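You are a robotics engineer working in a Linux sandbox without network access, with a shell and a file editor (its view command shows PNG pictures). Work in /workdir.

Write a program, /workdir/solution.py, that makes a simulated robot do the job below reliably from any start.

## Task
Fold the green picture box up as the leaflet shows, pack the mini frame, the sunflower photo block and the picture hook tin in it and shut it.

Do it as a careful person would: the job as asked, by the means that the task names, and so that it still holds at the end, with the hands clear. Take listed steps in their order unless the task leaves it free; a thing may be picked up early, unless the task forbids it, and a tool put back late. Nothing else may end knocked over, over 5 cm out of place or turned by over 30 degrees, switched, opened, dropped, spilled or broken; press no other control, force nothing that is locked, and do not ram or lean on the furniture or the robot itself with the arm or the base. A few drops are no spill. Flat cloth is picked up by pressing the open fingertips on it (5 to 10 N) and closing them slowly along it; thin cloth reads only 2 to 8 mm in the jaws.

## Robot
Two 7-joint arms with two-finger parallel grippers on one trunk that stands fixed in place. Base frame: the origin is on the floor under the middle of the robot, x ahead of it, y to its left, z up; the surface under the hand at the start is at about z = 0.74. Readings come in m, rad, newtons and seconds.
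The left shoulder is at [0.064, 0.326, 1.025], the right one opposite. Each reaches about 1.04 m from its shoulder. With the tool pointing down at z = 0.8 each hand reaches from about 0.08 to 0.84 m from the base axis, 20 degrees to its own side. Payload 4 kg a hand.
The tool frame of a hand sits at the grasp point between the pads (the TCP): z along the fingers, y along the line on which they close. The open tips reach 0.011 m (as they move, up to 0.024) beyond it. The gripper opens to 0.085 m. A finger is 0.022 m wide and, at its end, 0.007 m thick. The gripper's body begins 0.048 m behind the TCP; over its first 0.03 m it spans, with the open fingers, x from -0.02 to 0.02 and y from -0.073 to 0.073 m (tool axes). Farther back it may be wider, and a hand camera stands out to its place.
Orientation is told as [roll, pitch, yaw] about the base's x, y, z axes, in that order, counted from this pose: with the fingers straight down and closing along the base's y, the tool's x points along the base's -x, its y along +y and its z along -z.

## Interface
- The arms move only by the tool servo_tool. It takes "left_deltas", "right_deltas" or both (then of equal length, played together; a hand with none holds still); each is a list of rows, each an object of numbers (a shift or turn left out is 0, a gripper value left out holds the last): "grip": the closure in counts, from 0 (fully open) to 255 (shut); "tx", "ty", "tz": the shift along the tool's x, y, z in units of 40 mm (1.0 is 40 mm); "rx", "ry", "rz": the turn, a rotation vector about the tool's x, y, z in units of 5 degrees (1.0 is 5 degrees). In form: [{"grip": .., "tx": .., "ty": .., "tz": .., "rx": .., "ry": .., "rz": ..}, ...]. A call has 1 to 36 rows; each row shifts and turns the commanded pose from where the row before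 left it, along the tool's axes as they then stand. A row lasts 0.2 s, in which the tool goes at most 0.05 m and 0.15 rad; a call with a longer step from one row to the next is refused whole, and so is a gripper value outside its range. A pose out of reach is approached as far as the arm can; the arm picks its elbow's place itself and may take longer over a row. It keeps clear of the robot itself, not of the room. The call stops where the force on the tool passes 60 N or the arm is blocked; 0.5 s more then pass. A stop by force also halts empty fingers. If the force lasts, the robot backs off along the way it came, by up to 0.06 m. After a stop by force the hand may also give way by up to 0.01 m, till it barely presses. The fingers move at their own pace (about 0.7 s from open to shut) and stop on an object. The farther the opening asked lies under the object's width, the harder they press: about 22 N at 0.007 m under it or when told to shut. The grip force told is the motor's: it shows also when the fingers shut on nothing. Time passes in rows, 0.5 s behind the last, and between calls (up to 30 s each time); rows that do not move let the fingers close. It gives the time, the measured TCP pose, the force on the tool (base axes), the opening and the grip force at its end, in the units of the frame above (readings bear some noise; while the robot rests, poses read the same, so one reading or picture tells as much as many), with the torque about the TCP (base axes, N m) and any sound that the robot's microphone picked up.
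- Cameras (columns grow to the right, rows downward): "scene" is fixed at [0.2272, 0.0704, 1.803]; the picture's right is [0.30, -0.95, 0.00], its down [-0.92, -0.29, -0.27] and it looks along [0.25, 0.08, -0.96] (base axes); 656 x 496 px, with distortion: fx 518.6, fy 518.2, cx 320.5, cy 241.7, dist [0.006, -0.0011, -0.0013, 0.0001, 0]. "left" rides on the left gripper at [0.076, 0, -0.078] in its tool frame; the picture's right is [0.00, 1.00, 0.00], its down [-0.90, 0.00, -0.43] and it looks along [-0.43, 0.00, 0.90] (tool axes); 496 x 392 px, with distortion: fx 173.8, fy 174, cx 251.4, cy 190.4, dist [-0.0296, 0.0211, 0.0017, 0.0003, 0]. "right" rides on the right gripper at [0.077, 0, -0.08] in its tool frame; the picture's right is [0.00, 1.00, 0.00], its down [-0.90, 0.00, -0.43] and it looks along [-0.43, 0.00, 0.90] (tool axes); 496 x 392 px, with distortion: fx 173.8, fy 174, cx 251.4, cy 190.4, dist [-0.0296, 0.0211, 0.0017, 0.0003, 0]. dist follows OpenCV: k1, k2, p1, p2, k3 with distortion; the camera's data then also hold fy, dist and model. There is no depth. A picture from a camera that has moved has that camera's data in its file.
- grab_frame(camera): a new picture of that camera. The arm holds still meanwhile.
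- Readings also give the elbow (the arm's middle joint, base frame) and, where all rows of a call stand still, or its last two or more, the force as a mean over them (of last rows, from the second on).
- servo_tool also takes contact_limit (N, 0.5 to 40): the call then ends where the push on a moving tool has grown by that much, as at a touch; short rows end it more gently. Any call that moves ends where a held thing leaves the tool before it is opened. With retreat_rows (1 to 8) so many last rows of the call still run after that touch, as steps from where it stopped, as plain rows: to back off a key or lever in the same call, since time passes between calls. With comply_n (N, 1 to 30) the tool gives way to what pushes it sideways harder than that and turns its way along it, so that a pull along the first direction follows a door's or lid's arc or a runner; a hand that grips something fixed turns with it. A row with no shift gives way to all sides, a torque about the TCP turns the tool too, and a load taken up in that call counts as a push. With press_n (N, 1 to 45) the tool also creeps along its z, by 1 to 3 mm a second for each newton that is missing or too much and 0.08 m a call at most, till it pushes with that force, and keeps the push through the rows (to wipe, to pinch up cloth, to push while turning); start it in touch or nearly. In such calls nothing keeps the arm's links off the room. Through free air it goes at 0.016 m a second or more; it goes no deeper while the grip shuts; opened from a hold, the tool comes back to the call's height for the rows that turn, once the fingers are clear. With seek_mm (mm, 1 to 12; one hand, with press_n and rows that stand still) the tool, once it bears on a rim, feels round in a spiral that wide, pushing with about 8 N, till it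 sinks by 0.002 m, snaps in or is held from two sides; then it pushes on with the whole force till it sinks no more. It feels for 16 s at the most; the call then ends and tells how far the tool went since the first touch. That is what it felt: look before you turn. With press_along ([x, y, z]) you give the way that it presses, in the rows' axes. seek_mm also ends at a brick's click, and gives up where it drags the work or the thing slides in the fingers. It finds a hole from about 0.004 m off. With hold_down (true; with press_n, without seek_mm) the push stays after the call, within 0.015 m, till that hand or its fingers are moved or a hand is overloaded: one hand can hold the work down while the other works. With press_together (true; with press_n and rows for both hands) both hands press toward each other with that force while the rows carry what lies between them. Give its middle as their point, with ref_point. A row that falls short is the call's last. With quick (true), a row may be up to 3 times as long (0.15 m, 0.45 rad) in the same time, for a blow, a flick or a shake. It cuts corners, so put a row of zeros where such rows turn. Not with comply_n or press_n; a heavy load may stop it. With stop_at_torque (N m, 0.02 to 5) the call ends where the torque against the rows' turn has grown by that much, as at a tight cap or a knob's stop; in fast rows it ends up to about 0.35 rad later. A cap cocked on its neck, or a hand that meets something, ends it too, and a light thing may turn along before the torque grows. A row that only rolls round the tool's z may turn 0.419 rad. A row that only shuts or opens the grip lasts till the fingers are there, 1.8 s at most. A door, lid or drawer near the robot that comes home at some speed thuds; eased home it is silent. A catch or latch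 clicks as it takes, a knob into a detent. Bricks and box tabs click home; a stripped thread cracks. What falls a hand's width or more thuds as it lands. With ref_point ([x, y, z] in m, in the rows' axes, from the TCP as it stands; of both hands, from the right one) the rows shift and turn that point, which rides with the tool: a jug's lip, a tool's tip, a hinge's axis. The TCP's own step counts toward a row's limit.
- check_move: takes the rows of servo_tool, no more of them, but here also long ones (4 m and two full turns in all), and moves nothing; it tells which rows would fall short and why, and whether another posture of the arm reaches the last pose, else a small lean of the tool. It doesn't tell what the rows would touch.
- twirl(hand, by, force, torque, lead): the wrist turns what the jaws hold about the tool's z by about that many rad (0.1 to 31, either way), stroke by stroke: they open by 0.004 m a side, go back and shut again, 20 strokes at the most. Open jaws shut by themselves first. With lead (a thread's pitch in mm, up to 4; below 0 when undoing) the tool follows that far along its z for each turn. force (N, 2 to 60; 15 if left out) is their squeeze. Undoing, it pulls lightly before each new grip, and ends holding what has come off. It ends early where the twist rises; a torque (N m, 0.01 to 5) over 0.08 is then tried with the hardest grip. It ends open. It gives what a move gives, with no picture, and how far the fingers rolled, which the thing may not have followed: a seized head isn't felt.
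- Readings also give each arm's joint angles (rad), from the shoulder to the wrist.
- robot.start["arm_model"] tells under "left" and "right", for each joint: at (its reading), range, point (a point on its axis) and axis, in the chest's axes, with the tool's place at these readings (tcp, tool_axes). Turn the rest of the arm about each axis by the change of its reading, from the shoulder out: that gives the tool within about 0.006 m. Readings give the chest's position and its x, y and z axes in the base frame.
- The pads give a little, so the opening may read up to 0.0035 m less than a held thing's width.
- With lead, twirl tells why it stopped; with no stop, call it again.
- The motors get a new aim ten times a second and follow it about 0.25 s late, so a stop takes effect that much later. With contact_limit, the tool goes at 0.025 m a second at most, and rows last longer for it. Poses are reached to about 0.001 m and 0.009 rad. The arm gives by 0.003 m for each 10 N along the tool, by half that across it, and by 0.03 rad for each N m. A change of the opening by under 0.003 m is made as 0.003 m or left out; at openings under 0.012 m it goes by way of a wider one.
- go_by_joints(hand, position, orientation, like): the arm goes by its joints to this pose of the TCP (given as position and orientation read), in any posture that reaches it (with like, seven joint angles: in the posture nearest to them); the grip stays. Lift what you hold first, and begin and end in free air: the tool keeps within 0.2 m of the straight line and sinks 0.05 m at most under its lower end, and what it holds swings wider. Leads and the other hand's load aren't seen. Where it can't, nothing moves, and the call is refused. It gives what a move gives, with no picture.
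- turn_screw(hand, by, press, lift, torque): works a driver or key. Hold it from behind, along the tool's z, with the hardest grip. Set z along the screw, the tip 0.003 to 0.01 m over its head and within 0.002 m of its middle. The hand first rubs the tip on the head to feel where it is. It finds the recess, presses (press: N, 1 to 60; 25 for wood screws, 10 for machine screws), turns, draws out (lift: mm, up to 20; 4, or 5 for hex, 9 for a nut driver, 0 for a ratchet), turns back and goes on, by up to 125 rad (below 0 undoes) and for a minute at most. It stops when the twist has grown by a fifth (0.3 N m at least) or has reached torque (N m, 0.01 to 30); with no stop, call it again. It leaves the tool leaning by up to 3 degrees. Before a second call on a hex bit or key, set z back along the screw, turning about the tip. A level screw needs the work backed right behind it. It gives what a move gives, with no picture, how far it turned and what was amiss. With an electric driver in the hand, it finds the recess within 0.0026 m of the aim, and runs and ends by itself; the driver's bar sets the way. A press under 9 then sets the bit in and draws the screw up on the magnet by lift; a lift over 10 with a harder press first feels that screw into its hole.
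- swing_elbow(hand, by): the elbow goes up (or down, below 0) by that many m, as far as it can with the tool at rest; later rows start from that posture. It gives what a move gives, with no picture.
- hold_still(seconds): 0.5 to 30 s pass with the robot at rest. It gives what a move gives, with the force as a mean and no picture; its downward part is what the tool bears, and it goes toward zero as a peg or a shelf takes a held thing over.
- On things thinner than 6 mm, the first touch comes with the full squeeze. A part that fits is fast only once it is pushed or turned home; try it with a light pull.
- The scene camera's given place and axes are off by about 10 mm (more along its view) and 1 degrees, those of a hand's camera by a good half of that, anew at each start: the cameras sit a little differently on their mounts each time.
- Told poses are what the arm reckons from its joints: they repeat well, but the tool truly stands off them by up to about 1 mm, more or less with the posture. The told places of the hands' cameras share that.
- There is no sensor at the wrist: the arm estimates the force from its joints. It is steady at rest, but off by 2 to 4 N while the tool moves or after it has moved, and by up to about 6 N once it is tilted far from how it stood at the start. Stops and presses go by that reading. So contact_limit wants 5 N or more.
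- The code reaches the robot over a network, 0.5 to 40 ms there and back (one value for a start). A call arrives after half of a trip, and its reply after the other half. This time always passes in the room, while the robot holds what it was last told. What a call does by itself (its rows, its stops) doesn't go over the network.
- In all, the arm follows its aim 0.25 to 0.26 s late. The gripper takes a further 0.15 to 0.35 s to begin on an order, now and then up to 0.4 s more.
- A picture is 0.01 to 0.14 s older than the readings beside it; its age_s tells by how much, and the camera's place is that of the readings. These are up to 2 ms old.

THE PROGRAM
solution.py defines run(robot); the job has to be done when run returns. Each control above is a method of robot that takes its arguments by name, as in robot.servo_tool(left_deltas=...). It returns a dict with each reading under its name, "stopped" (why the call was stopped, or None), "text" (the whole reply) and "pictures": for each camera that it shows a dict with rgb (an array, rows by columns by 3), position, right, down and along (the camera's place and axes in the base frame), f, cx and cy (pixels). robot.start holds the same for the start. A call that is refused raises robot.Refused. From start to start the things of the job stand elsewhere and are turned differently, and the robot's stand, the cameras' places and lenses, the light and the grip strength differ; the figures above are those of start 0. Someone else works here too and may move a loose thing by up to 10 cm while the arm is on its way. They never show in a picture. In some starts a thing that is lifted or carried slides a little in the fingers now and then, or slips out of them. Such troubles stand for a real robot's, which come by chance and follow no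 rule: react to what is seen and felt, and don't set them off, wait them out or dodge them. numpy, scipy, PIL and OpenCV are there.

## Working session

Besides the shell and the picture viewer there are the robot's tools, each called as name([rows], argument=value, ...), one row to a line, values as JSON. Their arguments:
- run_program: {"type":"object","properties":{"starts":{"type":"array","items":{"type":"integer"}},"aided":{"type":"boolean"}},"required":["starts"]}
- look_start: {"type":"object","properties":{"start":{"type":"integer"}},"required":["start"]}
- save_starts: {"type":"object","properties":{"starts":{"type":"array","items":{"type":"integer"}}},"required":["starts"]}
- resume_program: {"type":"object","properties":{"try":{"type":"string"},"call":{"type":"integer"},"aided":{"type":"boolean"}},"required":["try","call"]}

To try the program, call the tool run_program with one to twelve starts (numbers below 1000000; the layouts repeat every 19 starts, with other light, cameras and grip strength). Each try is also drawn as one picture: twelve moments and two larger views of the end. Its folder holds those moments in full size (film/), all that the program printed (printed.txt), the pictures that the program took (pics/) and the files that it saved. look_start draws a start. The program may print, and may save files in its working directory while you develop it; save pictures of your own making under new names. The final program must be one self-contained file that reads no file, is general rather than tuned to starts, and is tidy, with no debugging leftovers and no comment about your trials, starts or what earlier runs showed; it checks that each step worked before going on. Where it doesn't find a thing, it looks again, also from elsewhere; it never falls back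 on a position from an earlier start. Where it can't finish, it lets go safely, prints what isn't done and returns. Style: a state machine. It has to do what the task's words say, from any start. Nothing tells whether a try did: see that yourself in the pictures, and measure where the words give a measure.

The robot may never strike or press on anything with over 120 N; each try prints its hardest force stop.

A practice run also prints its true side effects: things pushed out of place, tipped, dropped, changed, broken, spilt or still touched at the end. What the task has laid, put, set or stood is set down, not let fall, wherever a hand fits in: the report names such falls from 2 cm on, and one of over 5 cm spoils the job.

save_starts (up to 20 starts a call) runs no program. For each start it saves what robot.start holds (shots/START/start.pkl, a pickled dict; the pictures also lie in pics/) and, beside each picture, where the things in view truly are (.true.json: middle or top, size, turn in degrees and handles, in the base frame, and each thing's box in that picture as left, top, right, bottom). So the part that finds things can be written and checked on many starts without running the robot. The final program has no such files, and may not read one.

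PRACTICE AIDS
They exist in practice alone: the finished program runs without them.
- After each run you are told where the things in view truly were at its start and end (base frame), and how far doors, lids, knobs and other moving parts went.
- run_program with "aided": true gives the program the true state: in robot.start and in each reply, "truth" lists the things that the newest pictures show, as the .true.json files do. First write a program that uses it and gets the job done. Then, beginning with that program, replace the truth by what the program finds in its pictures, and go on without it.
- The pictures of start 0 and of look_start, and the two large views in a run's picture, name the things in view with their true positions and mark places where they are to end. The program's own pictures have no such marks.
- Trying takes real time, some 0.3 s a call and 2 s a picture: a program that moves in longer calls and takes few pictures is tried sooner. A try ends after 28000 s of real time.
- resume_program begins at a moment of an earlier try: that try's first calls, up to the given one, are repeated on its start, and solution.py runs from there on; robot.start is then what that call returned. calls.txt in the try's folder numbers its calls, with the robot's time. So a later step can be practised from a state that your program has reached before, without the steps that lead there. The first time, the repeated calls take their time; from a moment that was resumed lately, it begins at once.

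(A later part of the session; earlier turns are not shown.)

```bash
cd /workdir && cat src/10_base.py src/20_box.py
```

```text
"""Fold the green picture box, pack the three things in it and shut it."""
import re
from collections import namedtuple

import cv2
import numpy as np
from scipy.optimize import least_squares
from scipy.spatial.transform import Rotation

LEFT, RIGHT = "left", "right"
HANDS = (LEFT, RIGHT)
CAMERAS = ("scene", LEFT, RIGHT)
TABLE_Z = 0.74

# The box's frame lies on the table under the middle of its floor: x runs from the near side
# to the far side, y from the front wall to the back wall. Lengths in m, angles in degrees.
CARD = 0.003
SIDE_X = 0.0965
WALL_Y = 0.1015
EAR_Y = 0.0982
WALL = 0.053
EAR = 0.06
WALL_TOP = 0.007
INNER_WALL = 0.051
LID = 0.193
WING_X = 0.092
WING = 0.045
WING_END = 0.177
FLAP = 0.045

OPEN = 0.085
FINGER = 0.007
HALF_FINGER_WIDTH = 0.011
TOOL_DOWN = np.diag([-1.0, 1.0, -1.0])
JOINT_STIFFNESS = np.array([750.0, 640.0, 800.0, 950.0, 700.0, 700.0, 700.0])
LONGEST_LEAD = 0.031
WRIST = 0.3095


# ---------------------------------------------------------------- geometry

def vec(*values):
    return np.array(values, float)


def sin(angle):
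    return np.sin(np.radians(angle))


def cos(angle):
    return np.cos(np.radians(angle))


def rot_x(a):
    return np.array([[1, 0, 0], [0, cos(a), -sin(a)], [0, sin(a), cos(a)]])


def rot_y(a):
    return np.array([[cos(a), 0, sin(a)], [0, 1, 0], [-sin(a), 0, cos(a)]])


def rot_z(a):
    return np.array([[cos(a), -sin(a), 0], [sin(a), cos(a), 0], [0, 0, 1]])


def ramp(value, start, end):
    """0 before start, 1 behind end, linear between."""
    return float(np.clip((value - start) / (end - start), 0, 1))


def wrap(angle, period=360):
    return (angle + period / 2) % period - period / 2


def down(azimuth):
    """Tool axes with the fingers straight down and the hand camera toward that azimuth."""
    return rot_z(azimuth - 180) @ TOOL_DOWN


def tip_reach(gap):
    """How far the fingertips stand beyond the TCP at this opening."""
    return np.sqrt(0.0575 ** 2 - (min(max(gap, 0), OPEN) / 2 - 0.0057) ** 2) - 0.033


# A TCP pose in the base frame, with the opening and the force that the tips are to exert.
Aim = namedtuple("Aim", "position axes gap force")


class Frame:
    """A place and three axes in the base frame."""

    def __init__(self, origin, axes):
        self.origin, self.axes = vec(*origin), axes

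    @property
    def yaw(self):
        return np.degrees(np.arctan2(self.axes[1, 0], self.axes[0, 0]))

    def to_base(self, points):
        return self.origin + np.asarray(points, float) @ self.axes.T

    def to_local(self, points):
        return (np.asarray(points, float) - self.origin) @ self.axes

    def child(self, point, turn):
        """The frame that lies at a point of this one, turned by that matrix."""
        return Frame(self.to_base(point), self.axes @ turn)

    def aim(self, point, axes, gap=0.0, spot=(0, 0, 0), force=(0, 0, 0)):
        """The aim that puts a spot of the hand (tool axes, from between the tips) at the point."""
        axes = self.axes @ axes
        position = self.to_base(point) - axes @ (vec(*spot) + vec(0, 0, tip_reach(gap)))
        return Aim(position, axes, gap, self.axes @ vec(*force))


TABLE = Frame((0, 0, TABLE_Z), np.eye(3))


class StepFailed(Exception):
    """A step did not come out as it should."""


# ---------------------------------------------------------------- arms

class ArmModel:
    """Kinematics of one arm, and how it gives under a load."""

    def __init__(self, model, chest):
        self.zero = np.array(model["at"])
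        self.low, self.high = np.array(model["range"]).T
        self.points = np.array(model["point"]) + chest
        axes = np.array(model["axis"])
        self.joint_axes = axes / np.linalg.norm(axes, axis=1, keepdims=True)
        self.tcp = np.array(model["tcp"]) + chest
        self.tool_axes = np.array(model["tool_axes"]).T

    def forward(self, joints):
        """The TCP's position, its axes and its Jacobian."""
        turn, shift = np.eye(3), np.zeros(3)
        points, axes = [], []
        steps = Rotation.from_rotvec(self.joint_axes * (joints - self.zero)[:, None]).as_matrix()
        for axis, point, step in zip(self.joint_axes, self.points, steps):
            points.append(turn @ point + shift)
            axes.append(turn @ axis)
            shift = shift + turn @ (point - step @ point)
            turn = turn @ step
        tcp = turn @ self.tcp + shift
        jacobian = np.vstack([np.cross(axes, tcp - np.array(points)).T, np.array(axes).T])
        return tcp, turn @ self.tool_axes, jacobian

    def stretch(self, aim):
        """How far the wrist is from the shoulder at this aim."""
        return np.linalg.norm(aim.position - WRIST * aim.axes[:, 2] - self.points[1])

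    def heading(self, aim):
        """The azimuth from the shoulder to the wrist."""
        x, y, _ = aim.position - WRIST * aim.axes[:, 2] - self.points[1]
        return np.degrees(np.arctan2(y, x))

    def attitude(self, aim):
        """The aim's lean, as a rotation vector, and its azimuth, within the wrist's range."""
        pivot = np.cross((0, 0, -1), aim.axes[:, 2])
        lean = pivot / max(np.linalg.norm(pivot), 1e-9) * np.arccos(np.clip(-aim.axes[2, 2], -1, 1))
        x, y, _ = Rotation.from_rotvec(-lean).apply(aim.axes[:, 0])
        heading = self.heading(aim)
        return np.r_[lean, heading + wrap(np.degrees(np.arctan2(y, x)) - heading)]

    def posture(self, aim):
        """Joint angles that reach the aim with the elbow up."""
        reach = aim.position - self.points[0]
        heading = np.arctan2(reach[1], reach[0]) * self.joint_axes[0][2]
        weights = vec(1, 1, 1, 0.3, 0.3, 0.3)
        found = []
        for wrist in (-2.0, 0.0, 2.0):
            joints = vec(heading, 0.5, 0, 1.6, 0, 1.0, wrist)
            for _ in range(40):
                tcp, axes, jacobian = self.forward(joints)
                turn = Rotation.from_matrix(aim.axes @ axes.T).as_rotvec()
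                error = weights * np.r_[aim.position - tcp, turn]
                jacobian = weights[:, None] * jacobian
                jacobian[:, 2] = 0
                step = jacobian.T @ np.linalg.solve(jacobian @ jacobian.T + 1e-4 * np.eye(6), error)
                joints = np.clip(joints + step / max(1, np.abs(step).max() / 0.4), self.low, self.high)
            found.append((np.linalg.norm(error), tuple(joints)))
        return np.array(min(found)[1])

    def compliance(self, joints):
        """The fingertips' shift for each newton on them (a 3 by 3 matrix)."""
        _, axes, jacobian = self.forward(joints)
        at_tips = jacobian[:3] + np.cross(jacobian[3:].T, axes[:, 2] * 0.018).T
        return at_tips / JOINT_STIFFNESS @ at_tips.T


class Arms:
    """Moves the two hands through aims and keeps the newest readings."""

    def __init__(self, robot):
        self.robot = robot
        self.reading = robot.start
        chest = np.array(robot.start["chest position"])
        self.models = {hand: ArmModel(robot.start["arm_model"][hand], chest) for hand in HANDS}
        self.aims, self.commanded = {}, {}
        self.clicked = False
        for hand in HANDS:
            self.resync(hand, self.gap(hand))

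    def pose(self, hand):
        axes = Rotation.from_euler("xyz", self.reading[hand + "_orientation"]).as_matrix()
        return np.array(self.reading[hand + "_position"]), axes @ TOOL_DOWN

    def gap(self, hand):
        return self.reading[hand + "_finger_gap"]

    def joints(self, hand):
        return np.array(self.reading[hand + "_joint angles"])

    def spot(self, hand, spot=(0, 0, 0)):
        """Where a spot of the hand (tool axes, from between the tips) is."""
        position, axes = self.pose(hand)
        return position + axes @ (vec(*spot) + vec(0, 0, tip_reach(self.gap(hand))))

    def push(self, hand):
        """The force that the hand exerts."""
        return -np.array(self.reading[hand + "_force"])

    def resync(self, hand, gap=None):
        """Takes the measured pose as the commanded one, as after a stop."""
        self.commanded[hand] = self.pose(hand)
        gap = self.aims[hand].gap if gap is None else gap
        self.aims[hand] = Aim(*self.commanded[hand], gap, np.zeros(3))

    def call(self, tool, **arguments):
        self.reading = getattr(self.robot, tool)(**arguments)
        self.clicked |= bool(re.search(r"heard:.*click", self.reading["text"]))
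        return self.reading

    def picture(self, camera):
        return self.robot.grab_frame(camera=camera)["pictures"][camera]

    def _fill_in(self, hand, way, step, turn):
        """The way, cut into aims that lie one row apart."""
        aims, start = [], self.aims[hand]
        for end in way:
            twist = Rotation.from_matrix(start.axes.T @ end.axes).as_rotvec()
            rows = int(np.ceil(max(np.linalg.norm(end.position - start.position) / step,
                                   np.linalg.norm(twist) / np.radians(turn),
                                   np.linalg.norm(end.force - start.force) / 8.0, 0.5)))
            for part in np.arange(1, rows + 1) / rows:
                aims.append(Aim(start.position + part * (end.position - start.position),
                                start.axes @ Rotation.from_rotvec(part * twist).as_matrix(),
                                end.gap, start.force + part * (end.force - start.force)))
            start = end
        return aims

    def _rows(self, hand, aims):
        give = self.models[hand].compliance(self.joints(hand))
        position, axes = self.commanded[hand]
        rows = []
        for aim in aims:
            lead = give @ aim.force
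            goal = aim.position + lead / max(1, np.linalg.norm(lead) / LONGEST_LEAD)
            shift = axes.T @ (goal - position) / 0.04
            turn = Rotation.from_matrix(axes.T @ aim.axes).as_rotvec(degrees=True) / 5
            grip = np.clip(255 * (1 - aim.gap / OPEN), 0, 255)
            values = map(float, (*shift, *turn, grip))
            rows.append(dict(zip(("tx", "ty", "tz", "rx", "ry", "rz", "grip"), values)))
            position, axes = goal, aim.axes
        return rows, (position, axes)

    def move(self, ways, step=0.035, turn=7.5, **options):
        """Plays each hand's way of aims. Tells whether a contact_limit ended it early."""
        while any(ways.values()):
            paths = {hand: self._fill_in(hand, way, step, turn) for hand, way in ways.items() if way}
            length = min(36, max(map(len, paths.values())))
            arguments, ends = dict(options), {}
            for hand, path in paths.items():
                aims = (path + path[-1:] * length)[:length]
                arguments[hand + "_deltas"], commanded = self._rows(hand, aims)
                ends[hand] = aims[-1], commanded
            reply = self.call("servo_tool", **arguments)
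            stopped = reply["stopped"]
            short = [hand for hand in paths if hand + " hand out of reach" in reply["text"]]
            for hand in paths:
                self.aims[hand], self.commanded[hand] = ends[hand]
                if stopped or hand in short:
                    self.resync(hand)
            if short:
                raise StepFailed(f"the {short[0]} hand does not reach")
            if stopped and "left the tool" in stopped:
                length = int(re.search(r"row (\d+)", stopped).group(1)) - 1
            elif stopped and "contact_limit" in options:
                return True
            elif stopped:
                raise StepFailed(stopped)
            ways = {hand: path[length:] for hand, path in paths.items()}
        return False

    def go(self, hand, *way, **options):
        return self.move({hand: way}, **options)

    def grip(self, hand, gap, aim=None):
        """Sets the opening, at the given aim or where the hand is."""
        self.go(hand, *[(aim or self.aims[hand])._replace(gap=gap)] * 4)

    def rise(self, hand, by, **options):
        aim = self.aims[hand]
        self.go(hand, aim._replace(force=np.zeros(3)),
                aim._replace(position=aim.position + vec(0, 0, by), force=np.zeros(3)), **options)

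    def travel(self, hand, aim, height):
        """Goes to the aim with the tips at least that high over the table on the way."""
        start = self.aims[hand]._replace(force=np.zeros(3))
        ends = [np.r_[np.maximum(end.position, (-9, -9, TABLE_Z + height + tip_reach(0))),
                      self.models[hand].attitude(end)] for end in (start, aim)]
        legs = 1 + int(abs(ends[1][-1] - ends[0][-1]) / 30)
        across = [aim._replace(position=pose[:3], axes=Rotation.from_rotvec(pose[3:6]).as_matrix() @ down(pose[6]))
                  for pose in np.linspace(*ends, legs + 1)[1:]]
        self.go(hand, start._replace(position=ends[0][:3]), *across, aim)

    def bear_down(self, hand, aim):
        """Comes down on the aim, builds up its force and keeps it."""
        idle = self.push(hand)
        part = aim.force * min(1, 20 / np.linalg.norm(aim.force))
        self.go(hand, aim._replace(force=np.zeros(3)), aim._replace(force=part), step=0.005)
        part = part + np.clip(part - (self.push(hand) - idle), -6, 6)
        lead = self.models[hand].compliance(self.joints(hand)) @ part
        along = lead / np.linalg.norm(lead)
        self.go(hand, aim._replace(force=part))
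        self.go(hand, *[self.aims[hand]] * 3, press_n=min(float(aim.force @ along), 45.0),
                hold_down=True, press_along=(aim.axes.T @ along).tolist())

    def let_up(self, hand, by):
        """Ends bear_down, backing off the way it pressed, and lifts the hand."""
        aim = self.aims[hand]
        excess = np.linalg.norm(self.push(hand)) * 1.3 / np.linalg.norm(aim.force)
        self.go(hand, aim._replace(force=aim.force * (1 - excess)))
        self.resync(hand)
        self.rise(hand, by)

    def wait(self, seconds):
        self.call("hold_still", seconds=seconds)

    def go_by_joints(self, hand, aim):
        """Goes to the aim and ends with the elbow up."""
        orientation = Rotation.from_matrix(aim.axes @ TOOL_DOWN.T).as_euler("xyz")
        reply = self.call("go_by_joints", hand=hand, position=aim.position.tolist(),
                          orientation=orientation.tolist(),
                          like=self.models[hand].posture(aim).tolist())
        self.resync(hand)
        if reply["stopped"]:
            raise StepFailed(reply["stopped"])


# ---------------------------------------------------------------- the box

# A panel's own frame lies in the middle of its crease: x along the crease, y toward the free
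# edge, z out of the inner face. place and turn give that frame in the parent's when flat.
Panel = namedtuple("Panel", "parent place turn outline")
SIDE_NAME = {-1: "near", 1: "far"}


def symmetric(*corners):
    return [*corners, *((-x, y) for x, y in reversed(corners))]


def oblong(half_width, length):
    return symmetric((half_width, 0), (half_width, length))


def list_panels():
    tab = (0.072, INNER_WALL), (0.071, INNER_WALL + CARD), (0.038, INNER_WALL + CARD), (0.037, INNER_WALL)
    panels = {
        "floor": Panel(None, (0, 0), 0, symmetric((SIDE_X, -WALL_Y), (SIDE_X, WALL_Y))),
        "front wall": Panel("floor", (0, -WALL_Y), 180, oblong(0.098, WALL)),
        "wall top": Panel("front wall", (0, WALL), 0, oblong(0.094, WALL_TOP)),
        "inner wall": Panel("wall top", (0, WALL_TOP), 0, symmetric((0.0923, 0), (0.0923, INNER_WALL), *tab)),
        "back wall": Panel("floor", (0, WALL_Y), 0, oblong(0.098, WALL)),
        "lid": Panel("back wall", (0, WALL), 0, oblong(WING_X, LID)),
        "flap": Panel("lid", (0, LID), 0, symmetric((0.088, 0), (0.075, FLAP))),
    }
    ear = [(-0.0235, 0), (0.0247, 0), (0.0247, 0.04), (0.015, EAR), (-0.0235, EAR)]
    wing = [(0.006, 0), (0.186, 0), (0.17, WING), (0.055, WING), (0.027, 0.03), (0.012, 0.015)]
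    for side, name in SIDE_NAME.items():
        panels[f"{name} side"] = Panel("floor", (side * SIDE_X, 0), -90 * side, oblong(EAR_Y, WALL))
        panels[f"{name} wing"] = Panel("lid", (side * WING_X, 0), -90 * side, [(-side * x, y) for x, y in wing])
        for end, label in ((-1, "front"), (1, "back")):
            panels[f"{name} {label} ear"] = Panel(f"{name} side", (-side * end * EAR_Y, WALL / 2), 90 * side * end,
                                                  [(side * end * x, y) for x, y in ear])
    return panels


PANELS = list_panels()


def sides_of(outline):
    """The starts, ends and outward normals of an outline's sides."""
    starts = np.c_[outline, np.zeros(len(outline))]
    ends = np.roll(starts, -1, axis=0)
    normals = np.cross(ends - starts, np.cross(starts, ends).sum(axis=0))
    return starts, ends, normals / np.linalg.norm(normals, axis=1, keepdims=True)


def points_on(outline, spacing=0.005):
    """Points along an outline, and the outward normal at each."""
    points, normals = [], []
    for start, end, normal in zip(*sides_of(outline)):
        count = int(np.linalg.norm(end - start) / spacing)
        points += [start + (end - start) * (index + 0.5) / count for index in range(count)]
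        normals += [normal] * count
    return np.array(points), np.array(normals)


RIMS = {name: points_on(panel.outline) for name, panel in PANELS.items()}
HULLS = {name: sides_of(cv2.convexHull(np.float32(panel.outline))[:, 0]) for name, panel in PANELS.items()}


def panel_frames(box, folds):
    """Each panel's frame, with the creases bent by the angles in folds."""
    frames = {None: box.child((0, 0, CARD / 2), np.eye(3))}
    for name, panel in PANELS.items():
        frames[name] = frames[panel.parent].child((*panel.place, 0), rot_z(panel.turn) @ rot_x(folds.get(name, 0)))
    del frames[None]
    return frames


def first_hit(frames, eye, points):
    """Where each ray from the eye meets the card first, as a share of the way to its point."""
    nearest = np.full(len(points), np.inf)
    for name, frame in frames.items():
        start, rays = frame.to_local(eye), (points - eye) @ frame.axes
        share = (np.copysign(CARD / 2, start[2]) - start[2]) / (rays[:, 2] + 1e-12)
        corners, _, normals = HULLS[name]
        inside = ((start + share[:, None] * rays) @ normals.T <= np.sum(corners * normals, axis=1)).all(axis=1)
        nearest = np.where(inside & (share > 0), np.minimum(nearest, share), nearest)
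    return nearest
```

```bash
cd /workdir && cat src/50_hands.py
```

```text
# ---------------------------------------------------------------- handwork

class Crease:
    """A level crease and the open hand that works on its panel with the outer finger's pad.

    The frame lies on the table under the crease, and its x points to the flat panel's edge.
    """

    def __init__(self, frame, hand, camera_side, length):
        self.frame, self.hand, self.camera_side, self.length = frame, hand, camera_side, length
        self.pad = 0, camera_side * OPEN / 2, 0

    def at(self, out, z, force=(0, 0), pitch=3):
        axes = rot_y(pitch) @ down(90 * self.camera_side)
        return self.frame.aim((out, 0, z), axes, OPEN, self.pad, (force[0], 0, force[1]))

    def before_edge(self, z):
        return self.at(self.length + 0.005, z)

    def on_arc(self, angle, radius, inward=0, onward=0, z=0, pitch=3):
        """The tip on the panel at that angle, pushing toward the crease and around it."""
        force = -inward * cos(angle) - onward * sin(angle), onward * cos(angle) - inward * sin(angle)
        return self.at(radius * cos(angle), radius * sin(angle) + z, force, pitch)


class Hands:
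    """The motions on the box, each in the box's frame. A side is -1 (near) or 1 (far).

    Card springs back to about 0.6 of the angle at which it was held, so whatever has to stand
    square by itself is bent far over and kept there for a while.
    """

    SETTING_TIME = 8

    def __init__(self, arms):
        self.arms = arms
        self.box = None
        self.holder = None

    def press_aim(self, hand, x, y, z, force=(0, 0, 0)):
        """The open fingertips on the box's floor, with the hand leaning out of the other's way."""
        end = 1 if hand == LEFT else -1
        for twist in range(0, 41, 5):
            axes = rot_z(end * twist) @ rot_x(-end * 30) @ down(-90 * end)
            if self.arms.models[hand].stretch(self.box.aim((x, y + end * twist / 2000, 0), axes)) < 0.705:
                break
        return self.box.aim((x, y + end * twist / 2000, z), axes, OPEN, (-HALF_FINGER_WIDTH, 0, 0), force)

    def hold(self, hand, x, y, force):
        self.arms.go(hand, self.press_aim(hand, x, y, 0.1), self.press_aim(hand, x, y, 0.012))
        self.arms.bear_down(hand, self.press_aim(hand, x, y, CARD - 0.001, force))
        self.holder = hand

    def release(self, height=0.09):
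        if self.holder:
            hand, self.holder = self.holder, None
            self.arms.let_up(hand, height)

    def catch_edge(self, crease, push):
        """Slides a fingertip over the table against the panel's edge. Tells the edge's radius."""
        edge = crease.length
        self.arms.go(crease.hand, crease.before_edge(-0.001), crease.at(edge + 0.005, -0.001, (0, -5)),
                     crease.at(edge - 0.002, -0.001, (-4, -5)), crease.at(edge - 0.002, -0.001, (-push - 2, -5)),
                     step=0.004)
        return crease.frame.to_local(self.arms.spot(crease.hand, crease.pad))[0] - 0.0015

    def side_crease(self, side, y=0):
        return Crease(self.box.child((side * SIDE_X, y, 0), rot_z(90 - 90 * side)), LEFT, side, WALL)

    def pry_side(self, side, push):
        """Breaks a side's crease, lifting the side by the grip of a pad on its edge."""
        arms, crease = self.arms, self.side_crease(side)
        arms.travel(LEFT, crease.before_edge(0.012), 0.07)
        idle = arms.push(LEFT)
        radius = self.catch_edge(crease, push)
        arms.go(LEFT, *(crease.at(radius, z, (-push, 0)) for z in (0, 0.001, 0.002, 0.003)))
        push += np.clip(push - (idle - arms.push(LEFT)) @ crease.frame.axes[:, 0], -2, 5)
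        arms.go(LEFT, *(crease.on_arc(angle, radius, push, 6 * ramp(angle, 0, 14))
                        for angle in (4, 6, 8, 10, 13, 16, 20, 24, 28, 32, 36)))
        arms.go(LEFT, crease.on_arc(14, WALL), crease.at(WALL + 0.007, 0.012), crease.at(WALL + 0.007, 0.07), step=0.015)

    def fold_side(self, side):
        arms, crease = self.arms, self.side_crease(side, 0.08)
        arms.travel(LEFT, crease.at(WALL + 0.007, 0.01), 0.05)
        arms.go(LEFT, crease.at(WALL + 0.004, 0.003),
                *(crease.on_arc(angle, WALL - 0.011 * ramp(angle, 40, 90), 7 * ramp(angle, 60, 30),
                                5 * ramp(angle, 12, 30), -0.009 * ramp(angle, 90, 40))
                  for angle in range(12, 151, 6)))
        arms.wait(self.SETTING_TIME)
        arms.go(LEFT, *(crease.on_arc(angle, 0.044) for angle in (130, 110, 90, 75)), crease.at(0.015, 0.085), step=0.015)

    def fold_ear(self, hand, side, limit):
        """Swings an ear in with the shut fingers: the left hand a back ear, the right a front one."""
        arms, end = self.arms, 1 if hand == LEFT else -1

        def at(angle, z=0.026):
            off = CARD / 2 + HALF_FINGER_WIDTH * (abs(cos(angle)) + abs(sin(angle)))
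            x, y = SIDE_X - 0.042 * sin(angle) + off * cos(angle), EAR_Y + 0.042 * cos(angle) + off * sin(angle)
            return self.box.aim((side * x, end * y, z), rot_x(-end * 12) @ down(end * 90))

        arms.travel(hand, at(-15, 0.08), 0.08)
        arms.go(hand, at(-15), *map(at, np.linspace(0, limit, 13)))
        arms.wait(self.SETTING_TIME)
        arms.go(hand, *map(at, (130, 110, 90, 70)), at(70, 0.085))

    def front_crease(self):
        return Crease(self.box.child((0, -WALL_Y, 0), rot_z(-90)), RIGHT, 1, WALL + WALL_TOP + INNER_WALL + 0.001)

    def fold_front(self, push):
        arms, crease = self.arms, self.front_crease()
        arms.travel(RIGHT, crease.before_edge(0.012), 0.08)
        radius = self.catch_edge(crease, 7)
        arms.go(RIGHT, *(crease.at(radius, z, (-7, 0)) for z in (0, 0.002, 0.005, 0.01, 0.005)),
                crease.before_edge(0.005), step=0.005)
        radius = self.catch_edge(crease, push)
        arms.go(RIGHT, *(crease.on_arc(angle, radius - 0.003 * ramp(angle, 5, 25) - 0.004 * ramp(angle, 50, 80), push,
                                       2.5 * ramp(angle, 0, 25), pitch=3 + 17 * ramp(angle, 2, 20))
                         for angle in (0, 2, 5, *range(10, 91, 8))))
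        arms.go(RIGHT, crease.on_arc(70, 0.106, pitch=20), crease.on_arc(42, 0.108, pitch=20),
                crease.at(0.1, 0.115, pitch=20))

    def roll_front(self):
        """Stands the front wall up with the shut fingers and rolls the inner wall over the ears."""
        arms = self.arms

        def at(y, z, lean=30, force=(0, 0)):
            return self.box.aim((0, y - WALL_Y, z), rot_x(lean) @ down(0), 0, (0, -FINGER * ramp(z, 0.06, 0.09), 0), (0, *force))

        def over(angle, ahead, force):
            return at(0.042 * sin(angle) + ahead, 0.057 + 0.042 * cos(angle), 30 - 25 * ramp(angle, 40, 130),
                      (force * cos(angle), -force * sin(angle)))

        arms.travel(RIGHT, at(-0.11, 0.115), 0.11)
        arms.go(RIGHT, at(-0.11, 0.115), at(-0.11, 0.055),
                *(at(-0.098 * cos(angle) - 0.002, 0.098 * sin(angle)) for angle in range(40, 91, 10)))
        arms.go(RIGHT, *(over(angle, 0.006 * ramp(angle, 60, 90) - 0.002, 5) for angle in (*range(10, 81, 10), 85, 90)))
        arms.wait(3)
        arms.go(RIGHT, over(70, 0, 0), over(60, -0.008, 0), step=0.005)
        arms.go(RIGHT, *(over(angle, 0.02 * ramp(angle, 100, 130) - 0.012, 2) for angle in range(70, 151, 5)), step=0.003)
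        arms.wait(3)
        arms.go(RIGHT, at(0.04, 0.06, 15), at(0.02, 0.085, 25), at(-0.02, 0.095), at(-0.05, 0.1))

    def wall_grip(self, y, z, lean, gap):
        """The right hand astride the front wall; y and z place the outer pad's tip."""
        return self.box.aim((0.02, y - WALL_Y, z), rot_x(lean) @ down(0), gap, (0, gap / 2, 0))

    def clamp_front(self):
        """Takes the front wall and the rolled inner wall between the jaws and closes them."""
        arms, at = self.arms, self.wall_grip
        arms.travel(RIGHT, at(-0.07, 0.09, 35, 0.045), 0.09)
        arms.go(RIGHT, at(-0.07, 0.04, 35, 0.045), at(-0.003, 0.042, 35, 0.045), step=0.012)
        arms.go(RIGHT, at(-0.003, 0.04, 17, 0.045), at(-0.003, 0.036, 0, 0.045), at(-0.003, 0.026, 0, 0.045), step=0.008)
        arms.grip(RIGHT, 0.033, at(-0.003, 0.022, 0, 0.033))
        arms.grip(RIGHT, 0.022, at(-0.003, 0.02, 0, 0.022))
        arms.grip(RIGHT, 0, at(-0.002, 0.02, 0, 0.01))
        if arms.gap(RIGHT) > 0.012:
            arms.go(RIGHT, *(at(-0.002, 0.02, lean, 0.01)._replace(gap=0) for lean in (9, 9, 9, 0, 0, 0)), turn=3)

    def press_tabs_home(self):
        """Presses on the clamped wall's top. Tells whether the tabs clicked."""
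        arms = self.arms

        def at(z, force=0):
            return self.box.aim((-0.055, -EAR_Y, z), rot_x(-15) @ rot_y(-24) @ down(-90), force=(0, 0, -force))

        arms.travel(LEFT, at(0.066), 0.09)
        for _ in range(3):
            arms.go(LEFT, at(0.057, 42), at(0.057, 42))
            arms.grip(RIGHT, 0.014)
            arms.go(LEFT, at(0.057, 15))
            arms.grip(RIGHT, 0)
            if arms.clicked:
                break
        arms.go(LEFT, at(0.057), at(0.1))
        return arms.clicked

    def drag(self, hand, place):
        """Slides the box to the place by the wall that the hand pinches, and lets go."""
        arms, aim = self.arms, self.arms.aims[hand]
        arms.go(hand, aim._replace(position=place.to_base(self.box.to_local(aim.position)),
                                   axes=place.axes @ self.box.axes.T @ aim.axes), step=0.008, turn=2.5)
        self.box = place
        arms.grip(hand, 0.03)
        arms.rise(hand, 0.07)

    def side_grip(self, z):
        return self.box.aim((-SIDE_X - 0.003, 0.06, z), down(-90), 0.04)

    def lid_frame(self, back, slope):
        """On the lid's crease, with y along the lid and z out of its inner face."""
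        return self.box.child((0, WALL_Y + WALL * cos(back), CARD / 2 + WALL * sin(back)), rot_x(slope))

    def wing_grip(self, side, angle, back=90, slope=90, gap=0, lift=0, off=0):
        """The left hand astride a wing of the raised lid."""
        tilt = np.interp(angle, (30, 125), (15 if side < 0 else 0, 50))
        wing = self.lid_frame(back, slope).child((side * WING_X, 0.148 + lift, 0), rot_x(-slope) @ rot_z(-side * angle))
        return wing.aim((side * 0.031, 0, 0), rot_y(side * tilt) @ down(0), gap, (0, 0, off))

    def behind_wing(self, side, back, slope, depth, push=0, pitch=3):
        """The left hand's outer pad on the back of a flat wing, that deep under its top edge."""
        point = self.lid_frame(back, slope).to_base((side * (WING_X + 0.029), WING_END - depth, -CARD / 2))
        return self.box.aim(self.box.to_local(point), rot_x(-pitch) @ down(0), OPEN, (0, -OPEN / 2, 0),
                            (0, -push * cos(slope + 12), -push * sin(slope - 12)))

    def pinch_wing(self, side, back):
        """Shuts the jaws on the wing that leans on the outer pad. Tells whether they hold it."""
        self.arms.go(LEFT, *(self.wing_grip(side, 0, back, 90 + np.degrees(gap / 0.32), gap)
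                             for gap in (0.06, 0.06, 0.04, 0.04, 0.02, 0.02, 0, 0, 0, 0)))
        return 0.0012 < self.arms.gap(LEFT) < 0.006

    def lid_crease(self):
        return Crease(self.box.child((-WING_X - 0.029, WALL_Y + WALL, 0), rot_z(90)), LEFT, -1, WING_END)

    def lift_lid(self, push):
        """Lifts the flat lid by the end of its near wing, and pinches that wing."""
        arms, crease = self.arms, self.lid_crease()
        arms.travel(LEFT, crease.before_edge(0.012), 0.08)
        short = WING_END - self.catch_edge(crease, push - 1)

        def at(slope):
            depth = short + np.interp(slope, (0, 25, 45, 90), (0, 0.0015, 0.006, 0.016))
            return self.behind_wing(-1, min(0.36 * slope, 9), slope, depth, push * ramp(slope, 60, 40),
                                    np.interp(slope, (10, 40, 60, 90), (3, 14, 14, 0)))

        for slopes in ((0, 0.5, 1.5, 4, 8, 13, 19, 25), (31, 38, 45, 52), (60, 70, 80, 90)):
            arms.go(LEFT, *map(at, slopes))
        return self.pinch_wing(-1, 9)

    def catch_wing(self, side):
        """Takes the lid, which leans back, from behind by a flat wing, and pinches that wing."""
        self.arms.travel(LEFT, self.behind_wing(side, 25, 52, 0.015), 0.29)
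        self.arms.go(LEFT, *(self.behind_wing(side, slope / 2, slope, 0.018) for slope in (60, 68, 76, 84, 90)))
        return self.pinch_wing(side, 45)

    def raise_back(self, side, start):
        """Carries the upright lid forward by its pinched wing till the back wall stands."""
        self.arms.go(LEFT, *(self.wing_grip(side, 0, back, lift=0.003) for back in range(start, 91, 5)))

    def bend_wing(self, side):
        arms = self.arms
        arms.go(LEFT, *(self.wing_grip(side, angle) for angle in range(10, 131, 10)))
        arms.wait(3)
        arms.go(LEFT, *(self.wing_grip(side, angle) for angle in (115, 100, 85, 75)),
                *(self.wing_grip(side, 75, back) for back in (75, 60, 50)))
        arms.grip(LEFT, 0.02)
        arms.go(LEFT, self.wing_grip(side, 75, 50, gap=0.02, off=0.04))

    def behind_lid(self):
        return self.box.aim((0, 0.23, 0.29), rot_y(-10) @ down(0), 0.06)

    def squeeze_wing(self, side, last_gap):
        """Takes the lid and its bent wing between the jaws, and squeezes the wing far over."""
        arms = self.arms

        def at(inset, swing, gap, slope=90, tilt=15):
            upright = rot_x(-np.interp(slope, (55, 80), (80, 90)))
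            hinge = self.lid_frame(0.53 * slope, slope).child((side * WING_X, 0.158, -CARD / 2), upright)
            return hinge.aim((-side * inset, 0, 0), rot_y(side * tilt) @ down(side * swing), gap,
                             (-side * HALF_FINGER_WIDTH, -gap / 2, 0))

        def beside(x, y, z, lean):
            return self.box.aim((side * x, y, z), rot_y(-side * lean) @ down(0), 0.06)

        arms.travel(LEFT, beside(0.15, 0.07, 0.19, 10), 0.19)
        arms.go(LEFT, beside(0.15, 0.22, 0.15, 10), at(-0.02, 50, 0.06, 55, -5), at(0.012, 50, 0.06, 55, 5),
                *(at(0.012, 50, 0.06, slope, 8) for slope in range(62, 91, 7)))
        arms.go(LEFT, *[at(0.012, 50, 0.05)] * 3, at(0.012, 40, 0.042), at(0.012, 30, 0.037))
        arms.go(LEFT, at(0.012, 0, 0.032))
        arms.grip(LEFT, 0.025, at(0.024, 0, 0.025))
        arms.grip(LEFT, last_gap, at(0.032, 0, last_gap))
        arms.wait(self.SETTING_TIME)
        arms.go(LEFT, *[at(0.024, 0, 0.035)] * 3, *[at(0.012, 0, 0.07)] * 3, at(0.012, 0, 0.07, 75, 10),
                at(0.012, 0, 0.07, 62, 8), at(-0.03, 0, 0.07, 62, -5), beside(0.12, 0.22, 0.27, 12 + 10 * side), self.behind_lid())

    def bend_flap(self):
        """Tells whether the jaws got hold of the flap."""
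        arms = self.arms

        def at(angle, gap=0.0, lift=0, back=35, slope=68):
            flap = self.lid_frame(back, slope).child((0, LID, 0), rot_x(angle - 90))
            return flap.aim((0, 0, 0.02 + lift), down(0), gap)

        arms.go(LEFT, at(22, OPEN, 0.06), at(22, OPEN, -0.003), *[at(22, 0.04)] * 2, *[at(22)] * 4)
        held = arms.gap(LEFT) > 0.0012
        if held:
            arms.go(LEFT, *(at(angle, back=30, slope=56) for angle in range(35, 101, 5)))
            arms.wait(4)
            arms.go(LEFT, at(80), at(70), *[at(58, 0.02)] * 3, at(58, 0.02, 0.045))
        arms.travel(LEFT, self.behind_lid(), 0.3)
        return held

    def back_push(self, y, z, lean, gap=OPEN):
        """The left hand behind the box: y and z place its lower tip, the upper one meets the lid."""
        return self.box.aim((0, WALL_Y + y, z), rot_x(-lean) @ down(0), gap, (0, -gap / 2, 0))

    def front_stop(self, y, z, lean=36):
        """The right hand's open fingertips before the front wall."""
        return self.box.aim((0, y - WALL_Y, z), rot_x(lean) @ down(-90), OPEN, (-HALF_FINGER_WIDTH, 0, 0))

    def shut_lid(self):
        """The left hand stands the back wall up and rolls the lid down; the right tucks the flap in."""
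        arms, push, stop = self.arms, self.back_push, self.front_stop

        def roll(*leans):
            arms.go(LEFT, *(push(0, 0.035 - (65 - lean) / 15000, lean) for lean in leans), turn=2)

        arms.travel(RIGHT, stop(-0.02, 0.03), 0.09)
        arms.go(RIGHT, stop(-0.0025, 0.03))
        arms.travel(LEFT, push(0.16, 0.29, 0, 0.02), 0.29)
        arms.go(LEFT, *(push(*pose, 0.02) for pose in ((0.17, 0.17, 15), (0.115, 0.09, 35), (0.08, 0.02, 48))))
        arms.grip(LEFT, OPEN, push(0.075, 0.015, 48))
        arms.go(LEFT, push(0.03, 0.02, 60), push(0.015, 0.03, 68), push(0.006, 0.036, 68), push(0, 0.036, 66), step=0.006)
        roll(60, 50, 42, 35)
        arms.go(RIGHT, stop(-0.04, 0.03), stop(-0.04, 0.045, 8), stop(-0.015, 0.062, 8))
        arms.go(RIGHT, stop(0.016, 0.062, 8), step=0.005)
        roll(30, 25, 21)
        arms.go(RIGHT, stop(-0.012, 0.062, 8), stop(-0.012, 0.03, 20), stop(-0.0025, 0.03, 20))
        roll(18, 16, 14)
        arms.wait(self.SETTING_TIME)
        arms.go(LEFT, push(0.01, 0.04, 14), push(0.01, 0.15, 14))
        arms.go(RIGHT, stop(-0.05, 0.03, 20), stop(-0.05, 0.15, 20))
```

```bash
cd /workdir && cat src/30_sight.py src/35_room.py
```

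```text
# ---------------------------------------------------------------- seeing

GREEN, WOODEN = 0.1, -0.02
WOOD = vec(1.26, 0.98, 0.76)


class View:
    """A picture with its camera. A mount is the camera's shift and turn off its told place."""

    def __init__(self, camera, picture, mount, balance):
        self.camera, self.picture = camera, picture
        self.told = Frame(picture["position"], np.array([picture[key] for key in ("right", "down", "along")]).T)
        self.rgb = np.float32(picture["rgb"] * balance)
        self.remount(mount)

    def remount(self, mount):
        self.eye = self.told.child(mount[:3], Rotation.from_rotvec(mount[3:]).as_matrix())

    def project(self, points):
        """The pixel of each point; far outside the picture for a point that is out of view."""
        x, y, z = np.moveaxis(self.eye.to_local(points), -1, 0)
        x, y = x / np.maximum(z, 1e-3), y / np.maximum(z, 1e-3)
        k1, k2, p1, p2, k3 = self.picture.get("dist", np.zeros(5))
        square = np.minimum(x * x + y * y, 3.5)
        scale = 1 + square * (k1 + square * (k2 + square * k3))
        x, y = (x * scale + 2 * p1 * x * y + p2 * (square + 2 * x * x),
                y * scale + 2 * p2 * x * y + p1 * (square + 2 * y * y))
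        pixels = (self.picture["f"] * x + self.picture["cx"],
                  self.picture.get("fy", self.picture["f"]) * y + self.picture["cy"])
        return np.where((z > 0.02)[..., None], np.stack(pixels, axis=-1), -1e4)

    def colours(self, pixels):
        """The colour at each pixel, NaN outside the picture."""
        if not pixels.size:
            return np.zeros((*pixels.shape[:-1], 3))
        rows = np.float32(pixels).reshape(len(pixels), -1, 2)
        return cv2.remap(self.rgb, rows, None, cv2.INTER_LINEAR, borderValue=(np.nan,) * 3).reshape(*pixels.shape[:-1], 3)

    def colours_at(self, points):
        return self.colours(self.project(points))


def greenness(colours):
    red, green, _ = np.moveaxis(colours, -1, 0)
    return (green - red) / (green + red + 20)


def tint(colours):
    """How much redder and how much yellower than the table's wood the colours are."""
    red, green, blue = np.moveaxis(colours / WOOD, -1, 0)
    return (red - green) / (red + green + 10), (green - blue) / (green + blue + 10)


Rim = namedtuple("Rim", "name points normals clear")


def visible_rim(view, frames, name, margin=0.004):
    """The part of a panel's outline that no panel hides; clear tells where none lies behind it."""
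    frame, eye = frames[name], view.eye.origin
    points, normals = RIMS[name]
    points = points + vec(0, 0, np.copysign(CARD / 2, frame.to_local(eye)[2]))
    rays = frame.to_local(eye) - points
    facing = np.abs(rays[:, 2]) > 0.08 * np.linalg.norm(rays, axis=1)
    seen = facing & (first_hit(frames, eye, frame.to_base(points - 0.001 * normals)) > 0.995)
    clear = np.isinf(first_hit(frames, eye, frame.to_base(points + margin * normals)))
    return Rim(name, points[seen], normals[seen], clear[seen])


def across(view, frame, rim):
    """The pixel of each rim point, and the direction in the picture that leads off the panel."""
    pixels = view.project(frame.to_base(rim.points))
    along = view.project(frame.to_base(rim.points + 0.001 * np.cross(rim.normals, (0, 0, 1)))) - pixels
    outward = view.project(frame.to_base(rim.points + 0.001 * rim.normals)) - pixels
    square = along[:, ::-1] * (1, -1) / (np.linalg.norm(along, axis=1, keepdims=True) + 1e-9)
    return pixels, square * np.sign(np.sum(square * outward, axis=1, keepdims=True))


Match = namedtuple("Match", "view name points pixels directions")


def match_rim(view, frames, name, reach):
    """Finds where the green ends, within reach pixels of the panel's outline."""
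    rim = visible_rim(view, frames, name)
    pixels, directions = across(view, frames[name], rim)
    steps = np.arange(-reach - 3, reach + 3.1, 0.5)
    colours = view.colours(pixels[:, None] + steps[:, None] * directions[:, None])
    excess, green = colours[..., 1] - colours[..., 0], greenness(colours)
    drop = np.nan_to_num(excess[:, 3:-7] - excess[:, 7:-3])
    real = (green[:, :-12] > GREEN) & (green[:, 12:] < WOODEN)
    best = np.argmax(drop[:, 1:-1] * real, axis=1)
    rows = np.arange(len(best))
    before, peak, behind = (drop[rows, best + index] for index in range(3))
    found = rim.clear & real[rows, best] & (peak >= np.maximum(before, behind)) & (peak > 8)
    shift = steps[best + 6] + 0.25 * (before - behind) / np.minimum(before - 2 * peak + behind, -1e-3)
    return Match(view, name, rim.points[found], (pixels + shift[:, None] * directions)[found], directions[found])


def moved(box, x, y, yaw):
    return box.child((x, y, 0), rot_z(yaw))



class Sight:
    """Takes pictures and fits the box's model to them."""

    def __init__(self, arms):
        self.arms = arms
        self.mounts = {camera: np.zeros(6) for camera in CAMERAS}
        self.balances = {camera: np.ones(3) for camera in CAMERAS}

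    def view(self, camera, picture):
        return View(camera, picture, self.mounts[camera], self.balances[camera])

    def look(self, *cameras):
        return [self.view(camera, self.arms.picture(camera)) for camera in cameras]

    def balance(self, views, blank):
        """Takes each camera's colour cast out, by the wood round the flat box."""
        ring = blank.to_base([(x, y, 0) for x in (-0.16, 0.16) for y in np.arange(-0.2, 0.4, 0.005)]
                             + [(x, y, 0) for y in (-0.225, 0.4) for x in np.arange(-0.15, 0.15, 0.005)])
        for camera in CAMERAS:
            colours = np.vstack([view.colours_at(ring) for view in views if view.camera == camera])
            wood = colours[greenness(colours) < 2 * WOODEN]
            if len(wood) > 20:
                self.balances[camera] *= WOOD / np.median(wood / wood.mean(axis=1, keepdims=True), axis=0)
        return [self.view(view.camera, view.picture) for view in views]

    def search(self, views, box, folds, reach, turn):
        """The rough place of the box, within reach and turn of the given one, and its score."""
        frames = panel_frames(box, folds)
        shifts = np.arange(-reach, reach + 1e-6, 0.014)
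        shifts = np.stack(np.meshgrid(shifts, shifts, [0]), axis=-1).reshape(-1, 1, 3)
        probes = []
        for view in views:
            rims = [visible_rim(view, frames, name, 0.012) for name in PANELS]
            pair = [np.vstack([frames[rim.name].to_base(rim.points + off * rim.normals)[rim.clear] for rim in rims])[::6]
                    for off in (-0.012, 0.012)]
            probes.append((view, *map(box.to_local, pair)))
        found = []
        for yaw in np.arange(-turn, turn + 1, 4):
            turned = moved(box, 0, 0, yaw)
            hits = np.hstack([(greenness(view.colours_at(turned.to_base(inner) + shifts)) > GREEN)
                              & (greenness(view.colours_at(turned.to_base(outer) + shifts)) < WOODEN)
                              for view, inner, outer in probes]).mean(axis=1)
            found.append((hits.max(), Frame(turned.origin + shifts[hits.argmax(), 0], turned.axes)))
        return max(found, key=lambda entry: entry[0])[::-1]

    def fit(self, views, box, folds, reaches=(8, 4, 2), calibrate=False):
        """The box's place that fits the pictures best. To calibrate, the mounts are fitted too."""
        cameras = sorted({view.camera for view in views}) if calibrate else []
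        spread = np.ravel([np.repeat((0.012, 0.02) if camera == "scene" else (0.006, 0.012), 3) for camera in cameras])

        def misses(values):
            self.mounts.update(zip(cameras, values[3:].reshape(-1, 6)))
            for view in views:
                view.remount(self.mounts[view.camera])
            frames = panel_frames(moved(box, *values[:3]), folds)
            off = [np.sum((match.view.project(frames[match.name].to_base(match.points)) - match.pixels) * match.directions, axis=1)
                   for match in matches if len(match.points)]
            return np.concatenate([*off, values[:3] / (0.01, 0.01, 3), values[3:] / spread / 2])

        for reach in reaches:
            matches = [match_rim(view, panel_frames(box, folds), name, reach) for view in views for name in PANELS]
            start = np.r_[0, 0, 0, np.ravel([self.mounts[camera] for camera in cameras])]
            values = least_squares(misses, start, loss="soft_l1", f_scale=reach / 6, x_scale="jac").x
            off = misses(values)
            box = moved(box, *values[:3])
        self.debug = matches, off
        return box, int(np.sum(np.abs(off) < 1))


class Room:
    """A map of the table: its front edge, and the distance to the tall and the low things on it."""

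    CELL = 0.004
    CORNER = vec(0.16, -0.6)
    GRID = np.stack(np.meshgrid(np.arange(CORNER[0], 1.05, CELL), np.arange(CORNER[1], 0.9, CELL), [TABLE_Z],
                                indexing="ij"), axis=-1)[:, :, 0]

    def __init__(self, views, blank):
        colours = np.array([view.colours_at(self.GRID) for view in views])
        card = np.zeros(self.GRID.shape[:2], np.uint8)
        for name, frame in panel_frames(blank, {}).items():
            cv2.fillConvexPoly(card, self.cells(frame.to_base(HULLS[name][0]))[:, ::-1], 1)
        card = cv2.dilate(card, np.ones((5, 5), np.uint8)) > 0
        self.edge = self.find_edge(colours, card, blank)
        wooden = (np.hypot(*tint(colours)) < 0.045).sum(axis=0) > 0.2 * np.isfinite(colours[..., 0]).sum(axis=0)
        taken = np.uint8(~wooden & ~card & (self.GRID[..., 0] > self.edge + 0.01))
        taken = cv2.morphologyEx(taken, cv2.MORPH_CLOSE, np.ones((3, 3), np.uint8))
        taken = cv2.morphologyEx(taken, cv2.MORPH_OPEN, np.ones((6, 6), np.uint8))
        _, labels, stats, _ = cv2.connectedComponentsWithStats(taken)
        large = stats[labels, cv2.CC_STAT_AREA] * self.CELL ** 2 > 0.008
        tall, low = (taken > 0) & large, (taken > 0) & ~large
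        row = self.cells(vec(self.edge + 0.03, 0, 0))[0]
        tall[:row] = tall[row]
        self.tall, self.low = (self.distances(mask) - self.distances(~mask) for mask in (tall, low))

    def cells(self, points):
        cells = np.round((points[..., :2] - self.CORNER) / self.CELL)
        return np.int32(np.clip(cells, 0, np.array(self.GRID.shape[:2]) - 1))

    def distances(self, mask):
        return np.minimum(cv2.distanceTransform(np.uint8(~mask), cv2.DIST_L2, 5) * self.CELL, 1)

    def find_edge(self, colours, card, blank):
        """The edge is the one line in front of the box that all views see in the same place."""
        shades = np.log(np.where(card[..., None], np.nan, colours) + 10)
        steps = (shades[:, 2:] - shades[:, :-2])[:, :, np.abs(self.GRID[0, :, 1] - blank.origin[1] - 0.05) < 0.42]
        lines = np.nan_to_num(np.minimum(np.linalg.norm(steps, axis=-1), 0.3)).sum(axis=2)
        lines = (lines / (np.isfinite(steps[..., 0]).sum(axis=2) + 20)).mean(axis=0)
        lines -= np.convolve(lines, np.ones(9) / 9, "same")
        x = self.GRID[1:-1, 0, 0]
        self.lines = lines * (x > 0.19) * (x < blank.origin[0] - 0.05)
        return x[np.argmax(lines * (x > 0.19) * (x < blank.origin[0] - 0.05))]

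    def clearance(self, distances, points):
        cells = self.cells(points)
        return distances[cells[..., 0], cells[..., 1]]
```

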